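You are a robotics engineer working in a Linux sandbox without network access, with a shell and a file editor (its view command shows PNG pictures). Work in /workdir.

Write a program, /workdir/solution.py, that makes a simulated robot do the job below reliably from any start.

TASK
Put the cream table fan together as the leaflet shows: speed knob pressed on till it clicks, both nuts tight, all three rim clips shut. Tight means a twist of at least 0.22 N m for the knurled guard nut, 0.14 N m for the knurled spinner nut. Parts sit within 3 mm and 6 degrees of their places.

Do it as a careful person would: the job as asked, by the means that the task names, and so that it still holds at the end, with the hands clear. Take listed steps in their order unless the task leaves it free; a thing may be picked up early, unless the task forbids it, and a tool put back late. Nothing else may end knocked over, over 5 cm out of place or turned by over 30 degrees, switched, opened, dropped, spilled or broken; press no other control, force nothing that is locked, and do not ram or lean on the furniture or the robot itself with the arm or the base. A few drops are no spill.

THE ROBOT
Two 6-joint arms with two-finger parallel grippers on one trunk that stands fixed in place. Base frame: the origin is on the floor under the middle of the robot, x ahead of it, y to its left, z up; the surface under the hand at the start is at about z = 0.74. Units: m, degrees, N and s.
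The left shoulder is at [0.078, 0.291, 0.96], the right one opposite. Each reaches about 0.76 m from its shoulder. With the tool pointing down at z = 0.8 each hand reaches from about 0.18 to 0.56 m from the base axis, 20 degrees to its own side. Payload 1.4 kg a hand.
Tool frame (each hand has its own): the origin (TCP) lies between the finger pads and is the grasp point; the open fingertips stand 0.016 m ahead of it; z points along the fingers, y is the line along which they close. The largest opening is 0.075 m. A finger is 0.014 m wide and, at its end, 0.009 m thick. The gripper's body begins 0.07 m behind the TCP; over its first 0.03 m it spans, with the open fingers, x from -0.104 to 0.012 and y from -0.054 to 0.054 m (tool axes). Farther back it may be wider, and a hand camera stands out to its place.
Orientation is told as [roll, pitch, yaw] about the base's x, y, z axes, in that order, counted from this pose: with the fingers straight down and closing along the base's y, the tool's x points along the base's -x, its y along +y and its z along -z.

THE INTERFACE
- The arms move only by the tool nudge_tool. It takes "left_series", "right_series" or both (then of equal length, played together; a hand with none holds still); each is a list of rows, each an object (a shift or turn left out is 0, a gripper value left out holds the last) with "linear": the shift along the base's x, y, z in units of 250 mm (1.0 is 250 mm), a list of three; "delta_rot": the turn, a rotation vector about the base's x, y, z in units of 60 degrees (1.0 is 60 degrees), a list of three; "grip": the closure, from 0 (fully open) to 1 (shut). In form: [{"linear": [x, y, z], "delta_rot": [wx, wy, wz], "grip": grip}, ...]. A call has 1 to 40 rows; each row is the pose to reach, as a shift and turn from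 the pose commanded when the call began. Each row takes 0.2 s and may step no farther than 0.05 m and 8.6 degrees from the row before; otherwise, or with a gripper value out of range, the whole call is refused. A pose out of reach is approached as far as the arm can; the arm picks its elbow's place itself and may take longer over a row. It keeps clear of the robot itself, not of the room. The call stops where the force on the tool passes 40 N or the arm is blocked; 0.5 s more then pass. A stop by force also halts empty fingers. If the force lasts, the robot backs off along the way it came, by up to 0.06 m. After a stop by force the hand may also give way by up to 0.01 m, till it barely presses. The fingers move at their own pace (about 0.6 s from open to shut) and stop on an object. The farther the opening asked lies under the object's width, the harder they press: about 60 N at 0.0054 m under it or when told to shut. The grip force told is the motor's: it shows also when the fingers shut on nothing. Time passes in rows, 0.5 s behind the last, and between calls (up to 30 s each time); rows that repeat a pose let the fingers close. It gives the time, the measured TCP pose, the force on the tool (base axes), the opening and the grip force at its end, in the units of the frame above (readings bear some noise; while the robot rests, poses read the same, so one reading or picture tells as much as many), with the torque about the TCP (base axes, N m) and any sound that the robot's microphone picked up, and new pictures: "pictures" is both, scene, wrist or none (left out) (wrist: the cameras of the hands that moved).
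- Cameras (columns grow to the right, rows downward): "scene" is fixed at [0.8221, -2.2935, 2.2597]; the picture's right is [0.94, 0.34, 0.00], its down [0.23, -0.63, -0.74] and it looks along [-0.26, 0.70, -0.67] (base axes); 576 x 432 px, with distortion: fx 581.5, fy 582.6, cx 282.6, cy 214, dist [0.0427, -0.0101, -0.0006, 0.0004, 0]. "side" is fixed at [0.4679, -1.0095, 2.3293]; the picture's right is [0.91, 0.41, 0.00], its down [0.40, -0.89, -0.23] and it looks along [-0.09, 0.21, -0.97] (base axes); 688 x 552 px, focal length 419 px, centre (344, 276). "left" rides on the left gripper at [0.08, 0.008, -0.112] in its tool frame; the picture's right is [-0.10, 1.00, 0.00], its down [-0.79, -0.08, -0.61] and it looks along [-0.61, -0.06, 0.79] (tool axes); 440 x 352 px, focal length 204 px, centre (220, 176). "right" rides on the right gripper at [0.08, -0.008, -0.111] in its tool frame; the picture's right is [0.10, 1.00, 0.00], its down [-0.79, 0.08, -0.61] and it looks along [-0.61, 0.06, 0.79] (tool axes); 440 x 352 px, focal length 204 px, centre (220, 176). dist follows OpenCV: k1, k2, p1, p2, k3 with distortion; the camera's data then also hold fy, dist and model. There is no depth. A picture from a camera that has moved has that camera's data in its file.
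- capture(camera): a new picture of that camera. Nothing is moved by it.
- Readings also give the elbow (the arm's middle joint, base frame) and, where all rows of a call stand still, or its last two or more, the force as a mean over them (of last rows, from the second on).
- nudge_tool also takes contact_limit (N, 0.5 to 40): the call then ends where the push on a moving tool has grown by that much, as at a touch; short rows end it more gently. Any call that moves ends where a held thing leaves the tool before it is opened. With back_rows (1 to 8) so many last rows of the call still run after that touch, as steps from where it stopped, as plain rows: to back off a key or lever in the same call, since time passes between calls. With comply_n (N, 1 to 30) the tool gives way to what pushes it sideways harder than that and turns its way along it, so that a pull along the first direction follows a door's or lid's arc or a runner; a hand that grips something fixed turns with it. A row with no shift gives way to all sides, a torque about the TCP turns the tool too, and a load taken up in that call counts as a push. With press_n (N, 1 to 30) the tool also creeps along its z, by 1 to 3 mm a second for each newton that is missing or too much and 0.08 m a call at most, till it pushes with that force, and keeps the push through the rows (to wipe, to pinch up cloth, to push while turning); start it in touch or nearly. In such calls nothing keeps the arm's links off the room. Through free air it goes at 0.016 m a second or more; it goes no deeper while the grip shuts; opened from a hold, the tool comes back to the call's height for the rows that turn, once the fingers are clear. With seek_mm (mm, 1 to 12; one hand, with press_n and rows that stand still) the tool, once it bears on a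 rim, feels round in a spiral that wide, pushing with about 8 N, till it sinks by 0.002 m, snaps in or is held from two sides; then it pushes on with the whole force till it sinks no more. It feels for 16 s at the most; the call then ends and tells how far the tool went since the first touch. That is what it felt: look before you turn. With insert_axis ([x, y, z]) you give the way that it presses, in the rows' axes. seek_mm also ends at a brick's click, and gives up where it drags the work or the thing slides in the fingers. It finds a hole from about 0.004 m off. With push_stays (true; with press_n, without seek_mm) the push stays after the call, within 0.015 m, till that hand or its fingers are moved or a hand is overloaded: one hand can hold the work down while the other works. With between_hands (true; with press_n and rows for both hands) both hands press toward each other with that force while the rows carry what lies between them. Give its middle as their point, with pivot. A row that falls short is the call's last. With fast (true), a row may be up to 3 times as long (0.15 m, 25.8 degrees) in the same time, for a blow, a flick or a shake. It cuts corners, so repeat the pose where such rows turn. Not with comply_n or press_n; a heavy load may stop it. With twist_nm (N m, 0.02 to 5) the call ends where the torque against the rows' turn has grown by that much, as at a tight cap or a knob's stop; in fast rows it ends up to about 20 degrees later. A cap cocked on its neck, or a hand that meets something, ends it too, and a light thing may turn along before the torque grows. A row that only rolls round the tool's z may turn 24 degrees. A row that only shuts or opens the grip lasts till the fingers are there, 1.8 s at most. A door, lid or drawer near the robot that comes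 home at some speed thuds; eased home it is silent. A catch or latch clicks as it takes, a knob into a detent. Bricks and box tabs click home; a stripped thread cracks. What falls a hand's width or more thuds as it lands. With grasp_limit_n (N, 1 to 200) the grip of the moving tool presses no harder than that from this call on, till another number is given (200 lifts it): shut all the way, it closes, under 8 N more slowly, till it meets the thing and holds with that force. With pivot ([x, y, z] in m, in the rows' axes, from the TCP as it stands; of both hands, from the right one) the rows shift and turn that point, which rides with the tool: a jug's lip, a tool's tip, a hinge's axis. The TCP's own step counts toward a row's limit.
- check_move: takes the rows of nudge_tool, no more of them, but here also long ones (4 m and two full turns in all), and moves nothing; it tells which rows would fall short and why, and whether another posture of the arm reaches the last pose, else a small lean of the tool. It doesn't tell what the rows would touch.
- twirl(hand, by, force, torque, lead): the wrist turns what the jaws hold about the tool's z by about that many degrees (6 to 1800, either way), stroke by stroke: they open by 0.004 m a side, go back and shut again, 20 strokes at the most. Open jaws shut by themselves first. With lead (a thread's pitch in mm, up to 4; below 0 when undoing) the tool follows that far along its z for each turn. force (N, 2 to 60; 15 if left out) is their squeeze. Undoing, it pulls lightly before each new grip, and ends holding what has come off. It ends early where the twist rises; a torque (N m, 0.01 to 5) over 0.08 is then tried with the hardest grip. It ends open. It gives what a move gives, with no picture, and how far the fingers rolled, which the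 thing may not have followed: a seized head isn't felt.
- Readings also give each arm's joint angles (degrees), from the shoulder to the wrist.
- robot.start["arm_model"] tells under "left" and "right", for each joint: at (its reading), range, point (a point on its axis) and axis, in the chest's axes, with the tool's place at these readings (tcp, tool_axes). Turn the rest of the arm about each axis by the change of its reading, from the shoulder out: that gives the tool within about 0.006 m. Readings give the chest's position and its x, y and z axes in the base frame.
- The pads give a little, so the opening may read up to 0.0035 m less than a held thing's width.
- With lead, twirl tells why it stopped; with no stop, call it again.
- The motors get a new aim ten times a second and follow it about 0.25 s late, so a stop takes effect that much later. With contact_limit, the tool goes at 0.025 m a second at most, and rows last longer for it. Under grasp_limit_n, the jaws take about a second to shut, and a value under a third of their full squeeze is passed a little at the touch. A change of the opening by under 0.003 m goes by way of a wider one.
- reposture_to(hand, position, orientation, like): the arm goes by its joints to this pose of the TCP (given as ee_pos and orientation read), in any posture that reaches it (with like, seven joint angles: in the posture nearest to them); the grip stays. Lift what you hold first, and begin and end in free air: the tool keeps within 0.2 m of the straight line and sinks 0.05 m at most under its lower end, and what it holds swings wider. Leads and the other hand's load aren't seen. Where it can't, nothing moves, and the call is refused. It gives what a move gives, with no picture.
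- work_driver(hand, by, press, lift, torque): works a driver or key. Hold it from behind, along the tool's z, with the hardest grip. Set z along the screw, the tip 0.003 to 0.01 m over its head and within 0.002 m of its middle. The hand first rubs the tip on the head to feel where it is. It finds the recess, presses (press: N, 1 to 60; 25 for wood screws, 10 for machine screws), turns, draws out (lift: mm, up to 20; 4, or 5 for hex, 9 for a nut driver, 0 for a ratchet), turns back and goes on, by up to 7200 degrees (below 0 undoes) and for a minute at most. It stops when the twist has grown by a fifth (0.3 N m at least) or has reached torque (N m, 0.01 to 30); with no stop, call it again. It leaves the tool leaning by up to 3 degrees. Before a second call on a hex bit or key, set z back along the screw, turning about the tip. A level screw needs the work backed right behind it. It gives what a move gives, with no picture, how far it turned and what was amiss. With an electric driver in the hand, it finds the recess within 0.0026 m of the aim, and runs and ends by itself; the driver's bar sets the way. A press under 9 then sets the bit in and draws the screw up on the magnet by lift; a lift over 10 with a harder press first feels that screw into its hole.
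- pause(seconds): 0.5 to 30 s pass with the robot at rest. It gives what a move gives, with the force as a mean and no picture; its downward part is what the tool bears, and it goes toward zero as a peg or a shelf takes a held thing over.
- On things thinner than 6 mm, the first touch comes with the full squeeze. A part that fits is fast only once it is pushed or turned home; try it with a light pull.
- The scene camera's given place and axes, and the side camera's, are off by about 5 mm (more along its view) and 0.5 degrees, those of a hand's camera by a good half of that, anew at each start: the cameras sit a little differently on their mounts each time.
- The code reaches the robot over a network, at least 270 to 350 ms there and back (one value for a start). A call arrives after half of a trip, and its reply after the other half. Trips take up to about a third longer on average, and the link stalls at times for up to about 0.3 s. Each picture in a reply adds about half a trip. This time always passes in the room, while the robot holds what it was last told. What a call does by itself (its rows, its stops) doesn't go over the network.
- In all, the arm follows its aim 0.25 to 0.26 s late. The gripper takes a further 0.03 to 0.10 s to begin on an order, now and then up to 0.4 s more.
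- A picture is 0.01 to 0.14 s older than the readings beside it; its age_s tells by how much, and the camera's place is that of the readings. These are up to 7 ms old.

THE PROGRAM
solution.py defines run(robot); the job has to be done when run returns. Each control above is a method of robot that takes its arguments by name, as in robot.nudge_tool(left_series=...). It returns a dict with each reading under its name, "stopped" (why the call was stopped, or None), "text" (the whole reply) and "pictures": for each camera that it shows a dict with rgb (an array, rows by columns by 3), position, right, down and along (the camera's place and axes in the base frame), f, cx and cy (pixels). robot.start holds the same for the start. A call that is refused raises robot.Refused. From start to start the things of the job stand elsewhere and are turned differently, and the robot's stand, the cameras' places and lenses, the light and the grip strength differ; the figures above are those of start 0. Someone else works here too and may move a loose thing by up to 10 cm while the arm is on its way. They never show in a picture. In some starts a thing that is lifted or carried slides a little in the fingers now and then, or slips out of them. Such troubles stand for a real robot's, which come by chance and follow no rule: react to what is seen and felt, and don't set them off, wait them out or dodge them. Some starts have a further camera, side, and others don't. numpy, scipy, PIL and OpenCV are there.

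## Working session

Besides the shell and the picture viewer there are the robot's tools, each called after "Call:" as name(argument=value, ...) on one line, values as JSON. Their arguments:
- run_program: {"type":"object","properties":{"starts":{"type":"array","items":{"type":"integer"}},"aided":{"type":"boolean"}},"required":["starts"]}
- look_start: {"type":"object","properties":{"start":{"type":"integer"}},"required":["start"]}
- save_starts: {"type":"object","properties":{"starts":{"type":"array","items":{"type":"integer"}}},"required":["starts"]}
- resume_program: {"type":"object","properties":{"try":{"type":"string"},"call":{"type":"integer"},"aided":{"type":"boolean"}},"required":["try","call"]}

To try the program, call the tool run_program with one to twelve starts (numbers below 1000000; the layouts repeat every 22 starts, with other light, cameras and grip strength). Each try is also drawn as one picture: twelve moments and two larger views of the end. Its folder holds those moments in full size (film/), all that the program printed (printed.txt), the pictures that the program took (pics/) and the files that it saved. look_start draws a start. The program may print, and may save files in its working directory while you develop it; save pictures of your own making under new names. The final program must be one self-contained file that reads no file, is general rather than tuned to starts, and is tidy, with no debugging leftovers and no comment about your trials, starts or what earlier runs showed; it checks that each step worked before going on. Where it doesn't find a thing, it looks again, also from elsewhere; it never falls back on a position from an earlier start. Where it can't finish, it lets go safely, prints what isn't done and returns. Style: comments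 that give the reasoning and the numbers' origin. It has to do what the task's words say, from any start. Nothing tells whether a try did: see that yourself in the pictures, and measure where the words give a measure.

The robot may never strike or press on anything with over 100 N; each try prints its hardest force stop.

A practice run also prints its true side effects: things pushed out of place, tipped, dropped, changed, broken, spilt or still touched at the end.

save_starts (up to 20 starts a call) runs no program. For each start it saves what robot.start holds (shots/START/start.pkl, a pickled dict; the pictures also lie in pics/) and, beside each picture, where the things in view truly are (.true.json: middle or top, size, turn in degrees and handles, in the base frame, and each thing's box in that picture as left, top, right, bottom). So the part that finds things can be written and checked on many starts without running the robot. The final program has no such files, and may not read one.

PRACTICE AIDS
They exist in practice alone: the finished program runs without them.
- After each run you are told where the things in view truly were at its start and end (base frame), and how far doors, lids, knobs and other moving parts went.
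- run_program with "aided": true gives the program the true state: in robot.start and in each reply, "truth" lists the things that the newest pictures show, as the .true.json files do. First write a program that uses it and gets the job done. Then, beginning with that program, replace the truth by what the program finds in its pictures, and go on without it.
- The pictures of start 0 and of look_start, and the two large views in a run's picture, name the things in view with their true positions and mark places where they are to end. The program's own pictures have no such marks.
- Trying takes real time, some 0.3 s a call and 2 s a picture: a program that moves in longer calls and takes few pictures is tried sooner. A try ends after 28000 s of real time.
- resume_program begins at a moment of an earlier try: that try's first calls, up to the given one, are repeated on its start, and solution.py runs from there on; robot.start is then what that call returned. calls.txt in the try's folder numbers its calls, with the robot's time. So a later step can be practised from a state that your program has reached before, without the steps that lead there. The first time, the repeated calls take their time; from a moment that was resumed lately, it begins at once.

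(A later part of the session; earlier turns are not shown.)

```bash
cd /workdir; ls; wc -l src/*.py; ls dev; cat dev/dry.py; cat dev/trace.py
```

```text
dev
pics
runs
shots
solution.py
src
start0
   313 src/a_base.py
   193 src/b_calib.py
   175 src/c_move.py
   174 src/d_fit.py
    79 src/d_tint.py
   159 src/e_shapes.py
   212 src/f_plan.py
   202 src/g_find.py
   338 src/h_carry.py
   529 src/i_build.py
  2374 total
__pycache__
again.py
cal
cal.py
calposes.pkl
clips.py
core.py
core0.py
crop.py
dry.py
ed.py
exp.py
exp_fric.py
fitkin.py
fric.py
harness.py
kin.py
lib.py
loc.py
maps.py
meas.py
mk.py
mont.py
offline.py
precal.py
rect.py
sfm.py
src_028
st.py
state
steps.py
stock.py
survey.py
surveys
tr.sh
trace.py
tru.py
"the whole job without physics or pictures: tests the planning on the true layouts"
import sys,json,glob,pickle,time; sys.path.insert(0,'/workdir/dev')
from core import *
import core
np.set_printoptions(linewidth=200,suppress=True,precision=3)
NAMES={'fan':'cream table fan','speed knob':'speed knob','rear guard':'rear guard','guard nut':'knurled guard nut','propeller':'blue propeller','spinner nut':'knurled spinner nut','front guard':'front guard'}
def true_pose(T,t):
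    x=T[NAMES[t.name]]; c=np.array(x['centre'])
    if t.name=='fan': c=c+0.03*heading(x['yaw']+90)
    return np.r_[c[:2],x['foot_top_z'][0]],spin(x['yaw']+(6 if t.name=='propeller' else 0))
def put(a,pose):
    q=a.solve(*pose); a.q=q-a.bias(q,0); a.aim=a.read=a.told.forward(a.q)[:2]
class Fake:
    Refused=ZeroDivisionError
    def __init__(s,k): s.start=pickle.load(open(f'/workdir/shots/{k}/start.pkl','rb'))
class Dry(Fitter):
    out=''; rows=0; calls=0; pics=0; near=None; turned=0; shut=()
    def play(s,arm,p,R,width=None,**o):
        s.rows+=len(p); s.calls+=1; stop=None
        P=np.r_[[arm.aim[0]],p]; Q=np.r_[[arm.aim[1]],R]
        assert norm(np.diff(P,axis=0)).max()<0.05 and np.degrees(norm(rotvec(Q[1:]@inverse(Q[:-1])))).max()<8.6
        arm.aim=arm.read=(p[-1],R[-1]); arm.q=arm.told.solve(*arm.read)
        if width is not None:
            arm.width=width
            if width==0 and o['grasp_limit_n']!=30:
                t=min(s.things[1:],key=lambda t:t.distance(arm.pose()[0][None])[0]); arm.width=s.holds[t].width
        if 'twist_nm' in o:
            s.turned+=1
            if s.turned%4==0 or o['twist_nm']>0.2: stop='torque'
        for t in s.things:
            if t.holder: t.pose=compose(t.holder.pose(),t.in_hand)
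        return {'stopped':stop,'heard':'snap'}
    def look(s,arm): s.pics+=1; return None
    def confirm(s,*a): pass
    def track_fan(s,*a): pass
    def track_load(s,*a): pass
    def refit(s,t,*a):
        t.strayed=False; return True
    def locate(s,t,*a,**k): t.strayed=False; t.pose=(t.p,spin(t.yaw+s.random.uniform(-10,10))); return True
    def lift_off(s,*a): return False
    def measure_nut(s,arm,nut,place): s.place(nut,(s.fan.at(place),np.eye(3))); return 0
    def seated(s,part,seat,views,proud=0): s.place(part,(s.fan.at(seat),spin(part.yaw))); return True
    def is_shut(s,c,v): return c in s.shut
    def push_clip(s,c,l):
        m,arm,R=max((s.pusher(a,c) for a in s.arms),key=lambda w:w[0]); s.out+=' c%s%.1f'%(arm.name[0],m); super().push_clip(c,l); s.shut=(*s.shut,c)
    def pick(s,part,plan):
        s.out+=' %s:%s%.1f/%d'%(part.name[:3],plan.arm.name[0],plan.mark,s.holds[part].cost[plan.row,0]/.003+.5); super().pick(part,plan)
    def drag(s,d):
        v=d.hubs[-1]-d.hubs[0]; a=np.radians(bearing(v)-s.propeller.yaw-d.blade)
        s.out+=' DRAG:%s%d@%d,dn%d,m%.1f'%(d.arm.name[0],norm(v)*1000,bearing(v),11*np.cos(a)-15*np.sin(a),d.mark); super().drag(d)
    def follow(s,*a,push=0,**k): return super().follow(*a,**k)
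    def lean_on(s,arm,push=0):
        if push>9: s.sounds+='snap'; s.out+=' press:%s%d'%(arm.name[0],np.degrees(np.arccos(-arm.pose()[1][2,2])))
        return super().lean_on(arm,push)
    def track_clips(s,*a): pass
    def set_down(s,*a): s.out+='>'; super().set_down(*a)
    def stroke_ease(s,*a):
        r=super().stroke_ease(*a); s.out+=' s%d'%r[0]; return r
    def watch(s,*a,**k):
        r=super().watch(*a,**k); s.out+='' if r else '-w'; return r
core.fit=lambda *a,**k:Fit(None,0)
def layout(k,shift=(-0.008,0,0)):
    T={}
    for f in glob.glob(f'/workdir/shots/{k}/pics/*.true.json')+glob.glob(f'/workdir/shots/{k+22}/pics/*.true.json'):
        for x in json.load(open(f))['things']: T.setdefault(x['name'],x)
    b=Dry(Fake(k))
    for t in b.things: p,R=true_pose(T,t); t.pose=(p+shift,R)
    for a in b.arms: put(a,(np.array([0.26,0.38*a.side,1.03]),tool(15*a.side,8)))
    x=T.get('leaflet')
    if x:
        u,v=np.meshgrid(np.linspace(-.2,.2,30),np.linspace(-.18,.18,30)); y=x['yaw']
        b.clutter=cKDTree(np.array(x['centre'])+shift+u.reshape(-1,1)*heading(y)+v.reshape(-1,1)*(heading(y+90)+UP)*0.707)
    corners=np.concatenate([circle(t.radius,0,t.p[:2])[:,:2] for t in b.things]); b.area=corners[hull_of(corners)]
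    return b
if __name__=='__main__':
  for k in map(int,sys.argv[1:]):
    b=layout(k); t0=time.time()
    try:
        for step in (b.fit_knob,b.fit_rear_guard,b.fit_guard_nut,b.fit_propeller,b.fit_spinner,b.fit_front_guard,b.shut_clips,b.clear_hands): step()
    except Trouble as e: b.out+=' !!! '+str(e)
    print(k,b.out,'| %d calls %d pics %ds'%(b.calls,b.pics,time.time()-t0),flush=True)


# ======== development tracing (not part of the final program)
import pickle as _pickle, time as _time, traceback as _tb
NAMES={'fan':'cream table fan','speed knob':'speed knob','rear guard':'rear guard','guard nut':'knurled guard nut','propeller':'blue propeller','spinner nut':'knurled spinner nut','front guard':'front guard'}
np.set_printoptions(linewidth=220,suppress=True,precision=3)
def mm(v): return (np.asarray(v,float)*1000).round(1)
class T:
    out=None; depth=0; n=0; clock=0; truth={}; fresh=set(); frame=None; b=None; hook=None
def say(*a):
    print('%4d %5.0f '%(T.n,T.clock)+'  '*T.depth+' '.join(str(x) for x in a),file=T.out,flush=True)
def extra(r):
    return ' | '.join(l for l in r['text'].split('\n') if l.strip() and not l.startswith(('left_','right_','chest','clock','left joints','right joints','truth')))[:300]
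class Rec:
    def __init__(s,robot,file):
        s.r=robot; s.Refused=robot.Refused; s.start=robot.start; s.f=file; T.n=-1; s.keep('start',{},s.start)
    def keep(s,name,kw,r):
        T.n+=1; T.clock=r.get('clock',T.clock)
        if s.f:
            d=dict(r); d['pictures']={c:{k:v for k,v in p.items() if k!='rgb'} for c,p in (r.get('pictures') or {}).items()}
            _pickle.dump((name,kw,d),s.f); s.f.flush()
        t=r.get('truth') or []
        if isinstance(t,dict): t=t.get('things',[])
        T.fresh=(T.fresh if name=='capture' else set())|({x['name'] for x in t} if r.get('pictures') else set())
        for x in t: T.truth[x['name']]=x
        if name=='nudge_tool':
            e=extra(r); h='left' if 'left_series' in kw else 'right'
            if e or r['stopped']: say('!!',h,r['stopped'],'|',e,'F',r[h+'_wrist_force'],'T',r[h+'_torque'])
        if T.hook: T.hook()
    def __getattr__(s,name):
        def f(**kw):
            r=getattr(s.r,name)(**kw); s.keep(name,kw,r); return r
        return f
def raw_truth(t):
    x=T.truth.get(NAMES[t.name])
    if not x: return None
    c=np.array(x['centre'])
    if t.name=='fan': c=c+0.03*heading(x['yaw']+90)
    return np.r_[c[:2],x['foot_top_z'][0]],x['yaw']+(6 if t.name=='propeller' else 0),x['tilt']
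def true_of(t):
    r=raw_truth(t)
    if r is None or T.frame is None: return None
    a,s=T.frame; return spin(a)@r[0]+s,r[1]+a,r[2]
def vs(t):
    if t.pose is None: return 'None'
    s='%s y%.1f t%.1f'%(mm(t.p),t.yaw,t.tilt); r=true_of(t)
    if r and NAMES[t.name] in T.fresh:
        s+=' err%s'%mm(t.p-r[0])+(' y%.1f'%wrap(t.yaw-r[1],t.period) if t.period else '')+' tt%s'%r[2]
        f=T.b.fan
        if t is not f and NAMES['fan'] in T.truth and norm((t.p-f.p)[:2])<0.12 and (t.holder or t.on_fan):
            a,c=raw_truth(t),raw_truth(f); s+=' | on fan %s true %s y%.0f'%(mm(relative(f.pose,t.pose)[0]),mm(spin(-c[1])@(a[0]-c[0])),a[1]-c[1])
    return s
def brief(x):
    if isinstance(x,(Thing,Arm)): return x.name
    if isinstance(x,Plan): return 'Plan(%.2f %s row%d way%d turn%d)'%(x.mark,x.arm and x.arm.name,x.row,x.way,x.turned)
    if isinstance(x,Drag): return 'Drag(%.2f %s b%d %s)'%(x.mark,x.arm.name,x.blade,mm(x.hubs[-1]-x.hubs[0]))
    if isinstance(x,(float,np.floating)): return '%.4g'%x
    if isinstance(x,np.ndarray): return str(x) if x.size<4 else '.'
    if isinstance(x,View): return 'v'
    if isinstance(x,dict): return 'stopped' if x.get('stopped') else '{}'
    if isinstance(x,(tuple,list)): return '('+','.join(map(brief,x[:7]))+')'
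    if callable(x): return 'f'
    return str(x)
def traced(name,enter=False,more=None):
    if not hasattr(Fitter,name): return
    f=getattr(Fitter,name)
    def g(s,*a,**k):
        head=name+'('+','.join(map(brief,a))+')'; t0=_time.process_time()
        if enter: say(head); T.depth+=1
        try: r=f(s,*a,**k)
        except Trouble as e:
            T.depth-=enter; say('XX',name,e); raise
        T.depth-=enter; dt=_time.process_time()-t0
        if not enter or r is not None or more: say('=' if enter else head,'->',brief(r),more(s,r,*a) if more else '','cpu%.0f'%dt if dt>3 else '')
        return r
    g.__name__=name; setattr(Fitter,name,g)
for n in 'fit_knob fit_rear_guard fit_guard_nut fit_propeller fit_spinner fit_front_guard shut_clips clear_hands look_ahead fetch pick relay set_down drag find_again bring align lower feel_in lift_off put_on start_nut clip_views turn_front push_clip rescue touch shift make_room'.split(): traced(n,True)
for n in 'plan_drag watch settle seated is_shut measure_nut stroke_ease pusher'.split(): traced(n)
for n in 'confirm locate'.split(): traced(n,more=lambda s,r,t,*a:vs(t))
traced('refit',more=lambda s,r,t,*a:vs(t))
traced('track_fan',more=lambda s,r,*a:vs(s.fan))
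traced('track_load',more=lambda s,r,arm,*a:vs(s.held(arm)))
traced('grip',more=lambda s,r,arm,*a:'w%s F%s'%(mm(arm.width),r[arm.name+'_grasp_force']))
traced('swing',more=lambda s,r,arm,*a:'T%s az%.0f'%(r[arm.name+'_torque'],bearing(arm.pose()[1][:,1])-90))
traced('track_clips',more=lambda s,r,*a:vs(s.front))
traced('lean_on',more=lambda s,r,arm,*a:'p%s F%s'%(mm(arm.pose()[0]),r[arm.name+'_wrist_force']))
traced('go',more=lambda s,r,arm,pose:'off%s lag%s'%(mm(arm.pose()[0]-pose[0]),mm(arm.aim[0]-arm.read[0])))
def _stock(s,r):
    if T.truth:
        ts=[t for t in s.things if raw_truth(t)]; A=np.array([raw_truth(t)[0] for t in ts]); B=np.array([t.p for t in ts]); a,b=A-A.mean(0),B-B.mean(0)
        ang=np.degrees(np.arctan2(np.cross(a,b)[:,2].sum(),(a*b)[:,:2].sum())); T.frame=ang,B.mean(0)-spin(ang)@A.mean(0); T.fresh=set(NAMES.values())
        say('frame',ang.round(2),mm(T.frame[1]))
    for t in s.things: say(t.name,vs(t))
    return 'clutter %s'%(s.clutter.n if s.clutter else 0)
traced('take_stock',True,_stock)
_fit=fit
def dump(*x):
    if T.dump: _pickle.dump((T.n,)+x,T.dump); T.dump.flush()
def _state():
    b=T.b; ch=lambda c:(c.home,c.limits,c.points,c.axes,c.tcp,c.frame)
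    return dict(things={t.name:(t.pose,t.holder and t.holder.name,t.in_hand,t.on_fan,t.strayed) for t in b.things},arms=[(ch(a.levelled),a.errors,a.q,a.trailing,a.read,a.width) for a in b.arms],
                truth=dict(T.truth),fresh=set(T.fresh),frame=T.frame,area=b.area)
def _views(views): return [{**{k:x for k,x in v.__dict__.items() if k in('q','trailing','width','read_tool','f','centre','read','p','R','n')},'hand':v.arm.name,'others':[o.astype('f4') for o in v.others]} for v in views]
_look=Fitter.look
def _l(s,arm):
    v=_look(s,arm); v.n=T.n; return v
Fitter.look=_l
_locate=Fitter.locate
def _lo(s,thing,views,*a,**k):
    dump('locate',thing.name,_views(views),a,k,_state(),s.clutter and s.clutter.data.astype('f4')); T.quiet=True
    try: return _locate(s,thing,views,*a,**k)
    finally: T.quiet=False
Fitter.locate=_lo
T.dump=None; T.quiet=False
def fit(shape,views,guess,doubt,reaches,covers=(),axes=np.eye(3)):
    r=_fit(shape,views,guess,doubt,reaches,covers,axes); name=next((t.name for t in T.b.things if t.shape is shape),'head')
    if not T.quiet: dump('fit',name,_views(views),(guess,doubt,reaches,[c.astype('f4') for c in covers],axes),(r.pose,r.support),_state())
    say('  fit',name,len(views),'s%.2f'%r.support,mm(r.pose[0]-guess[0]),np.degrees(rotvec(r.pose[1]@guess[1].T)).round(1))
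    return r
_init=Fitter.__init__
def _i(s,robot): T.b=s; _init(s,robot)
Fitter.__init__=_i
_run=run
def run(robot):
    T.out=open('trace.txt','w'); T.dump=open('dump.pkl','wb'); t0=_time.time()
    try: _run(Rec(robot,open('log.pkl','wb')))
    finally: print('calls',T.n,'clock',T.clock,'real %.0f cpu %.0f'%(_time.time()-t0,_time.process_time()))
```

```bash
cd /workdir; cat src/a_base.py src/c_move.py
```

```text
from functools import lru_cache

import cv2
import numpy as np
import scipy.sparse as sparse
from scipy.spatial import cKDTree
from scipy.spatial.distance import cdist
from scipy.spatial.transform import Rotation

HANDS = ("left", "right")
UP = np.array([0.0, 0.0, 1.0])
TABLE = 0.74                        # height of the bench, from the task
DOWN = np.diag([-1.0, 1.0, -1.0])   # tool axes at orientation [0, 0, 0]
OPEN = 0.075                        # widest opening of the fingers
REAL_JOINTS = [0, 1, 3, 4, 5, 6]    # the readings list a third joint that does not move


class Trouble(Exception):
    """A step that cannot be done."""


# ---------------------------------------------------------------- geometry

def norm(v):
    return np.linalg.norm(v, axis=-1)


def unit(v):
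    return np.asarray(v) / np.maximum(norm(v), 1e-12)[..., None]


def turn(rotvec):
    """Rotation matrices of rotation vectors (radians)."""
    rotvec = np.asarray(rotvec, float)
    return Rotation.from_rotvec(rotvec.reshape(-1, 3)).as_matrix().reshape(rotvec.shape + (3,))


def rotvec(R):
    return Rotation.from_matrix(np.reshape(R, (-1, 3, 3))).as_rotvec().reshape(np.shape(R)[:-1])


def about(axis, degrees):
    return turn(np.radians(degrees)[..., None] * np.asarray(axis, float))


def spin(degrees):
    return about(UP, np.asarray(degrees, float))


def inverse(R):
    return np.swapaxes(R, -1, -2)


def apply(R, v):
    return np.einsum("...ij,...j->...i", R, v)


def wrap(degrees, period=360.0):
    return (degrees + period / 2) % period - period / 2


def bearing(v):
    v = np.asarray(v)
    return np.degrees(np.arctan2(v[..., 1], v[..., 0]))


def heading(degrees):
    a = np.radians(degrees)
    return np.stack([np.cos(a), np.sin(a), np.zeros_like(a)], -1)


def angle_about(axis, u, v):
    """Signed angle (radians) that takes u to v round the axis."""
    return np.arctan2(np.cross(u, v) @ axis, (u * v).sum(-1) - (u @ axis) * (v @ axis))


def relative(frame, pose):
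    """A pose, told in a frame."""
    return frame[1].T @ (pose[0] - frame[0]), frame[1].T @ pose[1]


def compose(frame, pose):
    return frame[0] + apply(frame[1], pose[0]), frame[1] @ pose[1]


def raised(pose, height):
    return pose[0] + height * UP, pose[1]


def grid(*axes):
    """All combinations of the axes' values, as one flat array for each axis."""
    return [values.ravel() for values in np.meshgrid(*axes, indexing="ij")]


def tool(azimuth, lean, roll=0.0):
    """Tool axes: fingers leaning from straight down towards an azimuth, then rolled."""
    return spin(azimuth) @ about([0, -1, 0], np.asarray(lean, float)) @ DOWN @ spin(roll)


# ---------------------------------------------------------------- arms

class Chain:
    """Geometry of a six-joint arm, given at the joint angles `home`."""

    def __init__(self, home, limits, points, axes, tcp, frame):
        self.home, self.limits, self.points, self.axes, self.tcp, self.frame = home, limits, points, axes, tcp, frame

    def moved(self, shift, R):
        return Chain(self.home, self.limits, self.points @ R.T + shift, self.axes @ R.T,
                     R @ self.tcp + shift, R @ self.frame)

    def forward(self, q):
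        """TCP, tool axes, and each joint's point and axis, for any stack of joint angles."""
        R, t = np.broadcast_to(np.eye(3), q.shape[:-1] + (3, 3)), np.zeros(q.shape[:-1] + (3,))
        points, axes = [], []
        for i in range(6):
            points.append(R @ self.points[i] + t)
            axes.append(R @ self.axes[i])
            R = R @ turn((q[..., i] - self.home[i])[..., None] * self.axes[i])
            t = points[-1] - R @ self.points[i]
        return R @ self.tcp + t, R @ self.frame, np.stack(points, -2), np.stack(axes, -2)

    def solve(self, p, R):
        """Joint angles (elbow up) for any stack of poses; NaN where out of reach.

        Joints 2 to 4 are parallel and joints 5 and 6 meet in a point that lies in the
        arm's plane, so the angles follow one after the other."""
        P, A = self.points, self.axes
        normal, z0 = A[1], self.frame[:, 2]
        wrist0 = P[5] + A[5] * ((P[4] - P[5]) @ A[5])
        wrist = p + R @ (self.frame.T @ (wrist0 - self.tcp))
        d1 = angle_about(A[0], np.cross(normal, UP), wrist - P[0])
        undo = turn(-d1[..., None] * A[0])
        wrist, R = apply(undo, wrist - P[0]) + P[0], undo @ R
        side = np.sign(np.cross(normal, z0) @ A[4])
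        pitch = angle_about(normal, A[4], side * np.cross(normal, R[..., 2]))
        pitched = turn(pitch[..., None] * normal)
        R = inverse(pitched) @ R
        d5 = angle_about(A[4], z0, R[..., 2])
        d6 = angle_about(A[5], self.frame[:, 0], apply(turn(-d5[..., None] * A[4]), R[..., 0]))
        span = wrist + pitched @ (P[3] - wrist0) - P[1]
        upper, fore = P[2] - P[1], P[3] - P[2]
        bend = (norm(span) ** 2 - upper @ upper - fore @ fore) / (2 * norm(upper) * norm(fore))
        d3 = np.arccos(np.clip(bend, -1, 1)) - angle_about(normal, upper, fore)
        d2 = angle_about(normal, upper + turn(d3[..., None] * normal) @ fore, span)
        q = self.home + np.stack([d1, d2, d3, pitch - d2 - d3, d5, d6], -1)
        middle = self.limits.mean(1)
        q = middle + wrap(q - middle, 2 * np.pi)
        return np.where((np.abs(bend) < 1)[..., None], q, np.nan)


class Arm:
    """One arm: its readings, and the errors that separate them from the truth."""

    # Rough masses (kg) of the links behind joints 2 to 6; they only shape the sag,
    # whose size is calibrated.
    MASSES = (1.3, 0.9, 0.4, 0.4, 0.7)
    # The errors: 6 joint zeros (rad); the camera's shift (m) and turn (rad) on its mount; the sag
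    # of joints 2 to 4 (rad per N m); the shoulder's shift and turn on the trunk.
    EXPECTED = np.r_[np.zeros(12), np.radians([0.05, 0.13, 0.33]), np.zeros(6)]
    SPREAD = np.r_[np.radians([2, 0.5, 0.5, 2, 2, 2]), [0.004] * 3, np.radians([0.25] * 3),
                   np.radians([0.015, 0.05, 0.08]), [0.0015] * 3, np.radians([0.3] * 3)]
    # Play in the gears (rad): the upright first joint trails its motor, the wrist
    # joints hang to the side that gravity pulls them to.
    TRAIL = np.radians(0.11)
    HANG = np.radians([0, 0, 0, 0.2, 0.25, 0])
    # N m per rad by which a joint's command lies beyond it, from the force that is read in pushes.
    SPRINGS = np.array([80.0, 80.0, 80.0, 10.0, 10.0, 10.0])

    def __init__(self, start, name):
        model = start["arm_model"][name]
        self.name = name
        self.side = 1 if name == "left" else -1
        self.told = Chain(np.radians(model["at"])[REAL_JOINTS], np.radians(model["range"])[REAL_JOINTS],
                          np.array(model["point"])[REAL_JOINTS], unit(np.array(model["axis"])[REAL_JOINTS]),
                          np.array(model["tcp"]), turn(rotvec(np.array(model["tool_axes"]).T))
                          ).moved(np.array(start["chest position"]), np.array(start["chest axes"]).T)
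        self.levelled = self.told       # the same arm, once the trunk's own lean is known
        self.q = self.told.home.copy()  # joint readings
        self.trailing = 0.0             # side of the first joint's play, -1 to 1
        self.set_errors(self.EXPECTED)

    def set_errors(self, errors):
        self.errors = errors.copy()
        self.shoulder = self.levelled.points[0]
        R = turn(errors[18:21])
        chain = self.levelled.moved(errors[15:18] + self.shoulder - R @ self.shoulder, R)
        self.forward, self.solve = chain.forward, chain.solve

    def margin(self, q):
        """Degrees by which true joint angles keep from the nearest limit (-99 where out of reach).

        The straight arm is a limit too: each mm of reach that is left counts as 1.5 degrees."""
        P, A = self.told.points, self.told.axes
        upper, fore = P[2] - P[1], P[3] - P[2]
        bend = q[..., 2] - self.told.home[2] + angle_about(A[1], upper, fore)
        reach = 1500 * (norm(upper) + norm(fore)) * (1 - np.cos(bend / 2))
        q = q - self.errors[:6]
        room = np.degrees(np.minimum(q - self.told.limits[:, 0], self.told.limits[:, 1] - q))
        return np.nan_to_num(np.minimum(room.min(-1), reach), nan=-99.0)

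    def weight(self, q):
        """Torque of gravity about each joint."""
        _, R, P, A = self.told.forward(q)
        middles = ((P[..., 1, :] + P[..., 2, :]) / 2, (P[..., 2, :] + P[..., 3, :]) / 2,
                   P[..., 3, :], P[..., 4, :], P[..., 5, :] + 0.03 * R[..., 2])
        torque = np.zeros(q.shape)
        for link, (middle, mass) in enumerate(zip(middles, self.MASSES), 1):
            moment = np.cross(middle[..., None, :] - P, -9.8 * mass * UP)
            torque[..., :link + 1] += (moment * A).sum(-1)[..., :link + 1]
        return torque

    def strain(self, q):
        """How far the joints' commands must lie beyond q for the fingertips to push straight down with 1 N."""
        p, R, P, A = self.forward(q)
        return -np.cross(A, (p + 0.016 * R[..., 2])[..., None, :] - P)[..., 2] / self.SPRINGS

    def bias(self, q, trailing):
        """What the true joint angles have beyond the readings q."""
        torque = self.weight(q)
        bias = self.errors[:6] + self.HANG * np.tanh(torque / 0.1)
        bias[..., 0] -= self.TRAIL * trailing
        bias[..., 1:4] += self.errors[12:15] * torque[..., 1:4]
        return bias

    def correct(self, q, trailing, p, R):
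        """True pose of something on the hand that is read at p, R."""
        p0, R0 = self.told.forward(q)[:2]
        p1, R1 = self.forward(q + self.bias(q, trailing))[:2]
        return p1 + R1 @ R0.T @ (p - p0), R1 @ R0.T @ R

    def note(self, reply):
        """Take over the readings of a reply."""
        axes = Rotation.from_euler("xyz", reply[self.name + "_orientation"], degrees=True).as_matrix() @ DOWN
        self.read = np.array(reply[self.name + "_ee_pos"]), axes
        q = np.radians(reply[self.name + "_joint angles"])[REAL_JOINTS]
        finer = self.told.solve(*self.read)     # the pose is told more finely than the angles
        if np.abs(finer - q).max() < 0.02:
            q = finer
        self.trailing = float(np.clip(self.trailing + (q[0] - self.q[0]) / self.TRAIL, -1, 1))
        self.q = q
        self.width = reply[self.name + "_grip_width"]
        self.gripping = reply[self.name + "_grasp_force"] > 5

    def pose(self):
        """True pose of the tool."""
        return self.correct(self.q, self.trailing, *self.read)

    def joints(self):
        """True joint angles."""
        return self.q + self.bias(self.q, self.trailing)

    def reading_for(self, q):
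        """The poses that are read when the true joint angles are q."""
        near = q - self.bias(q - self.errors[:6], self.trailing)
        return self.told.forward(q - self.bias(near, self.trailing))[:2]


# ---------------------------------------------------------------- cameras

class View:
    """A picture of a hand's camera, with the camera's true place."""

    def __init__(self, arm, picture, other):
        self.arm, self.q, self.trailing = arm, arm.q.copy(), arm.trailing
        self.width, self.read_tool = arm.width, arm.read
        self.others = hand_solids(other.pose(), other.width)
        self.rgb = np.asarray(picture["rgb"])[..., :3]
        self.f = picture["f"]
        # The data count from a pixel's corner, the arrays from its middle.
        self.centre = np.array([picture["cx"], picture["cy"]]) - 0.5
        axes = np.array([picture["right"], picture["down"], picture["along"]]).T
        self.read = np.array(picture["position"], float), turn(rotvec(axes))
        self.p, self.R = self.modelled()
        self._levels = self._covered = None

    def modelled(self):
        """The camera's place as the arm's readings and errors give it."""
        p, R = self.arm.correct(self.q, self.trailing, *self.read)
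        hand = R @ self.read[1].T @ self.read_tool[1]
        return p + hand @ self.arm.errors[6:9], turn(hand @ self.arm.errors[9:12]) @ R

    def tool(self):
        """The tool's pose that goes with the camera's place."""
        p, R = self.arm.correct(self.q, self.trailing, *self.read_tool)
        eye, axes = self.modelled()
        return self.p + self.R @ axes.T @ (p - eye), self.R @ axes.T @ R

    def match_up(self, seen, true):
        """Move the camera so that what it shows at one pose comes to be at another."""
        self.p, self.R = compose(true, relative(seen, (self.p, self.R)))

    def levels(self):
        if self._levels is None:
            self._levels = cv2.GaussianBlur(self.rgb.astype(np.float32), (0, 0), 0.5)
        return self._levels

    def covered(self):
        if self._covered is None:
            self._covered = gripper_mask(self, 2)
        return self._covered

    def project(self, points):
        local = (points - self.p) @ self.R
        return self.f * local[..., :2] / np.maximum(local[..., 2:], 1e-3) + self.centre

    def rays(self, pixels):
        flat = (np.asarray(pixels, float) - self.centre) / self.f
        return unit(np.concatenate([flat, np.ones_like(flat[..., :1])], -1) @ self.R.T)

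    def on_plane(self, pixels, z):
        rays = self.rays(pixels)
        return self.p + rays * ((z - self.p[2]) / rays[..., 2:])


# ---------------------------------------------------------------- clearance

# Cross-sections of a finger: tool z, least and greatest x, thickness (from the task's
# figures and from the outline that one hand's camera sees of the other).
FINGER = np.array([[0.016, -0.008, 0.007, 0.006], [0.008, -0.015, 0.008, 0.009], [0.0, -0.021, 0.008, 0.010],
                   [-0.012, -0.031, 0.009, 0.014], [-0.025, -0.043, 0.009, 0.020], [-0.04, -0.058, 0.010, 0.030],
                   [-0.053, -0.092, 0.011, 0.038], [-0.066, -0.095, 0.012, 0.038]])
FINGER_POINTS = np.array([[x, y, z] for z, x0, x1, thick in FINGER for y in (0.0, thick)
                          for x in np.linspace(x0, x1, 2 + int((x1 - x0) / 0.014))])
# Balls (x, y, z, radius) round the gripper's body, its motor, the camera and the camera's stalk.
HAND_BALLS = np.array([[x, y, -0.078, 0.017] for x in (-0.088, -0.06, -0.032, -0.004) for y in (-0.039, -0.013, 0.013, 0.039)]
                      + [[-0.044, 0, z, 0.031] for z in (-0.105, -0.135, -0.165)]
                      + [[0.088, y, -0.12, 0.016] for y in (-0.007, 0.007)]
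                      + [[x, 0, -0.121, 0.012] for x in (0.02, 0.04, 0.06)])
FINGER_COUNT = 2 * len(FINGER_POINTS)


def arm_balls(arm, q, width):
    """Centres and radii of balls that cover the fingers (first), the hand and the arm."""
    p, R, P, _ = arm.forward(q)
    finger = FINGER_POINTS + [0, width / 2, 0]
    local = np.r_[finger, finger * [1, -1, 1], HAND_BALLS[:, :3]]
    along = np.linspace(0, 1, 6)[:, None]
    centres = np.concatenate([p[..., None, :] + local @ inverse(R), P[..., 4:5, :],
                              P[..., 3:4, :] * (1 - along) + P[..., 2:3, :] * along], -2)
    return centres, np.r_[np.zeros(FINGER_COUNT), HAND_BALLS[:, 3], 0.04, [0.045] * 6]


def tube(inner, outer, low, high, centre=(0.0, 0.0)):
    """Distance function of an upright tube; with an inner radius of 0 it is a full cylinder."""
    def distance(points):
        radius = norm(points[..., :2] - centre)
        out = np.maximum(radius - outer, inner - radius) if inner else radius - outer
        up = np.maximum(points[..., 2] - high, low - points[..., 2])
        return np.hypot(np.maximum(out, 0), np.maximum(up, 0)) + np.minimum(np.maximum(out, up), 0)
    return distance


def box(centre, half, R=np.eye(3)):
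    """Distance function of a box."""
    def distance(points):
        out = np.abs((points - centre) @ R) - half
        return norm(np.maximum(out, 0)) + np.minimum(out.max(-1), 0)
    return distance


def clearance(obstacles, centres, radii):
    gap = np.full(centres.shape[:-2], 1.0)
    for distance in obstacles:
        gap = np.minimum(gap, (distance(centres) - radii).min(-1))
    return gap


def blend(start, end, shares):
    """Poses on the straight way between two poses."""
    (p0, R0), (p1, R1) = start, end
    shares = np.asarray(shares, float)[:, None]
    return p0 + shares * (p1 - p0), turn(shares * rotvec(R1 @ R0.T)) @ R0


# ---------------------------------------------------------------- motion

STIFFNESS = 600.0   # N per m by which the command lies beyond what the hand touches
HOP = 0.014         # friction swallows up to 8 mm of a move that turns back
NO_LEAD = np.zeros(3), np.eye(3)


class Body:
    """The robot's controls, in true poses."""

    def __init__(self, robot):
        self.robot = robot
        self.arms = [Arm(robot.start, name) for name in HANDS]
        self.left, self.right = self.arms
        self.sounds = ""    # what the microphone has picked up
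        self.take(robot.start)
        for arm in self.arms:
            arm.aim = arm.read      # the pose commanded last, from which a call's rows count

    def other(self, arm):
        return self.left if arm is self.right else self.right

    def take(self, reply):
        for arm in self.arms:
            arm.note(reply)
        self.sounds += reply.get("heard") or ""
        return reply

    def look(self, arm):
        return View(arm, self.robot.capture(camera=arm.name)["pictures"][arm.name], self.other(arm))

    def play(self, arm, p, R, width=None, **options):
        """Command a series of poses, given as they are read."""
        rows = [{"linear": (shift / 0.25).tolist(), "delta_rot": (np.degrees(swing) / 60).tolist()}
                for shift, swing in zip(p - arm.aim[0], rotvec(R @ arm.aim[1].T))]
        if width is not None:
            for row in rows:
                row["grip"] = float(np.clip(1 - width / OPEN, 0, 1))
        try:
            reply = self.take(self.robot.nudge_tool(**{arm.name + "_series": rows}, **options))
        except self.robot.Refused as why:
            raise Trouble(f"a move of the {arm.name} hand was refused: {why}")
        # After a stop or a press the robot goes on from where the hand is.
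        arm.aim = arm.read if reply["stopped"] or "press_n" in options else (p[-1], R[-1])
        return reply

    def stay(self, arm, rows, **options):
        """Play rows that stand still."""
        return self.play(arm, np.array([arm.aim[0]] * rows), np.array([arm.aim[1]] * rows), **options)

    def lag(self, arm, push=0.0):
        """The shift and turn by which the command lies beyond the hand, with a push (N) downward added.

        Friction and a load account for a centimetre at most; any more would press on something."""
        shift, swing = arm.aim[0] - arm.read[0], rotvec(arm.aim[1] @ arm.read[1].T)
        return (shift * 0.01 / max(norm(shift), 0.01) - push / STIFFNESS * UP,
                turn(swing * 0.06 / max(norm(swing), 0.06)))

    def follow(self, arm, path, lead=NO_LEAD, push=0.0, step=0.035, swing=7.5, **options):
        """Follow a dense path of true joint angles, easing in and out; returns the last reply.

        lead: a shift and turn by which the command is to run ahead of the path.
        push: N with which fingertips that are in touch bear down. The wrist is far softer than the
              arm, so a command that merely lay lower would push sideways as much as down."""
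        p, R = arm.reading_for(path + push * arm.strain(path))
        p, R = np.r_[[arm.aim[0]], p + lead[0]], np.r_[[arm.aim[1]], lead[1] @ R]
        cost = np.maximum(norm(np.diff(p, axis=0)) / step, np.degrees(norm(rotvec(R[1:] @ inverse(R[:-1])))) / swing)
        cost = np.r_[0, np.cumsum(cost + 1e-9)]
        count = int(np.ceil(cost[-1])) + 1
        pace = np.r_[0.5, np.ones(count - 2), 0.5] if count > 2 else np.array([0.5, 0.5])
        places = np.interp(np.cumsum(pace) / pace.sum() * cost[-1], cost, np.arange(len(cost)))
        poses = [blend((p[k], R[k]), (p[k + 1], R[k + 1]), [place - k])
                 for place, k in zip(places, np.minimum(places.astype(int), len(p) - 2))]
        p, R = (np.concatenate(part + part[-1:]) for part in zip(*poses))
        for first in range(0, len(p), 40):
            reply = self.play(arm, p[first:first + 40], R[first:first + 40], **options)
            if reply["stopped"]:
                break
        return reply

    def trace(self, arm, p, R, **options):
        """Go through a dense series of true poses."""
        path = arm.solve(p, R)
        if np.isnan(path).any():
            raise Trouble(f"the {arm.name} hand cannot reach {np.round(p[-1], 3)}")
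        return self.follow(arm, path, **options)

    def line(self, arm, p, R=None, **options):
        """Go straight to a true pose."""
        start = arm.pose()
        return self.trace(arm, *blend(start, (p, start[1] if R is None else R), np.linspace(0, 1, 11)[1:]), **options)

    def settle(self, arm, p, R, within=0.0006, tries=3):
        """Come down on a pose by a hop; returns by how much it is missed.

        The joints' friction leaves a millimetre or two of a sideways move undone, and sets that free on the way
        down. After a hop the hand lags behind its command just as it will further down, to about 0.4 mm."""
        hop = next((hop for hop in (HOP, HOP / 2) if arm.margin(arm.solve(p + hop * UP, R)) > 0), 0.0)
        heights = hop * np.sin(np.linspace(0, np.pi, 11))[1:, None]
        for _ in range(tries):
            self.trace(arm, p + heights * UP, np.array([R] * len(heights)), lead=self.lag(arm), step=0.003, swing=4)
            miss, swing = arm.pose()[0] - p, np.degrees(norm(rotvec(R @ arm.pose()[1].T)))
            if norm(miss * [1, 1, 0.4]) < within and swing < 1000 * within:
                break
        return norm(miss)

    def lean_on(self, arm, push=0.0):
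        """Push down with so many N from where the hand is; with none, the hand goes slack."""
        return self.follow(arm, arm.joints()[None], push=push, step=0.005, swing=2)

    def grip(self, arm, width, force=200.0):
        """Open the fingers to a width, or shut them (width 0) with a force."""
        return self.stay(arm, 2, width=width, grasp_limit_n=force)
```

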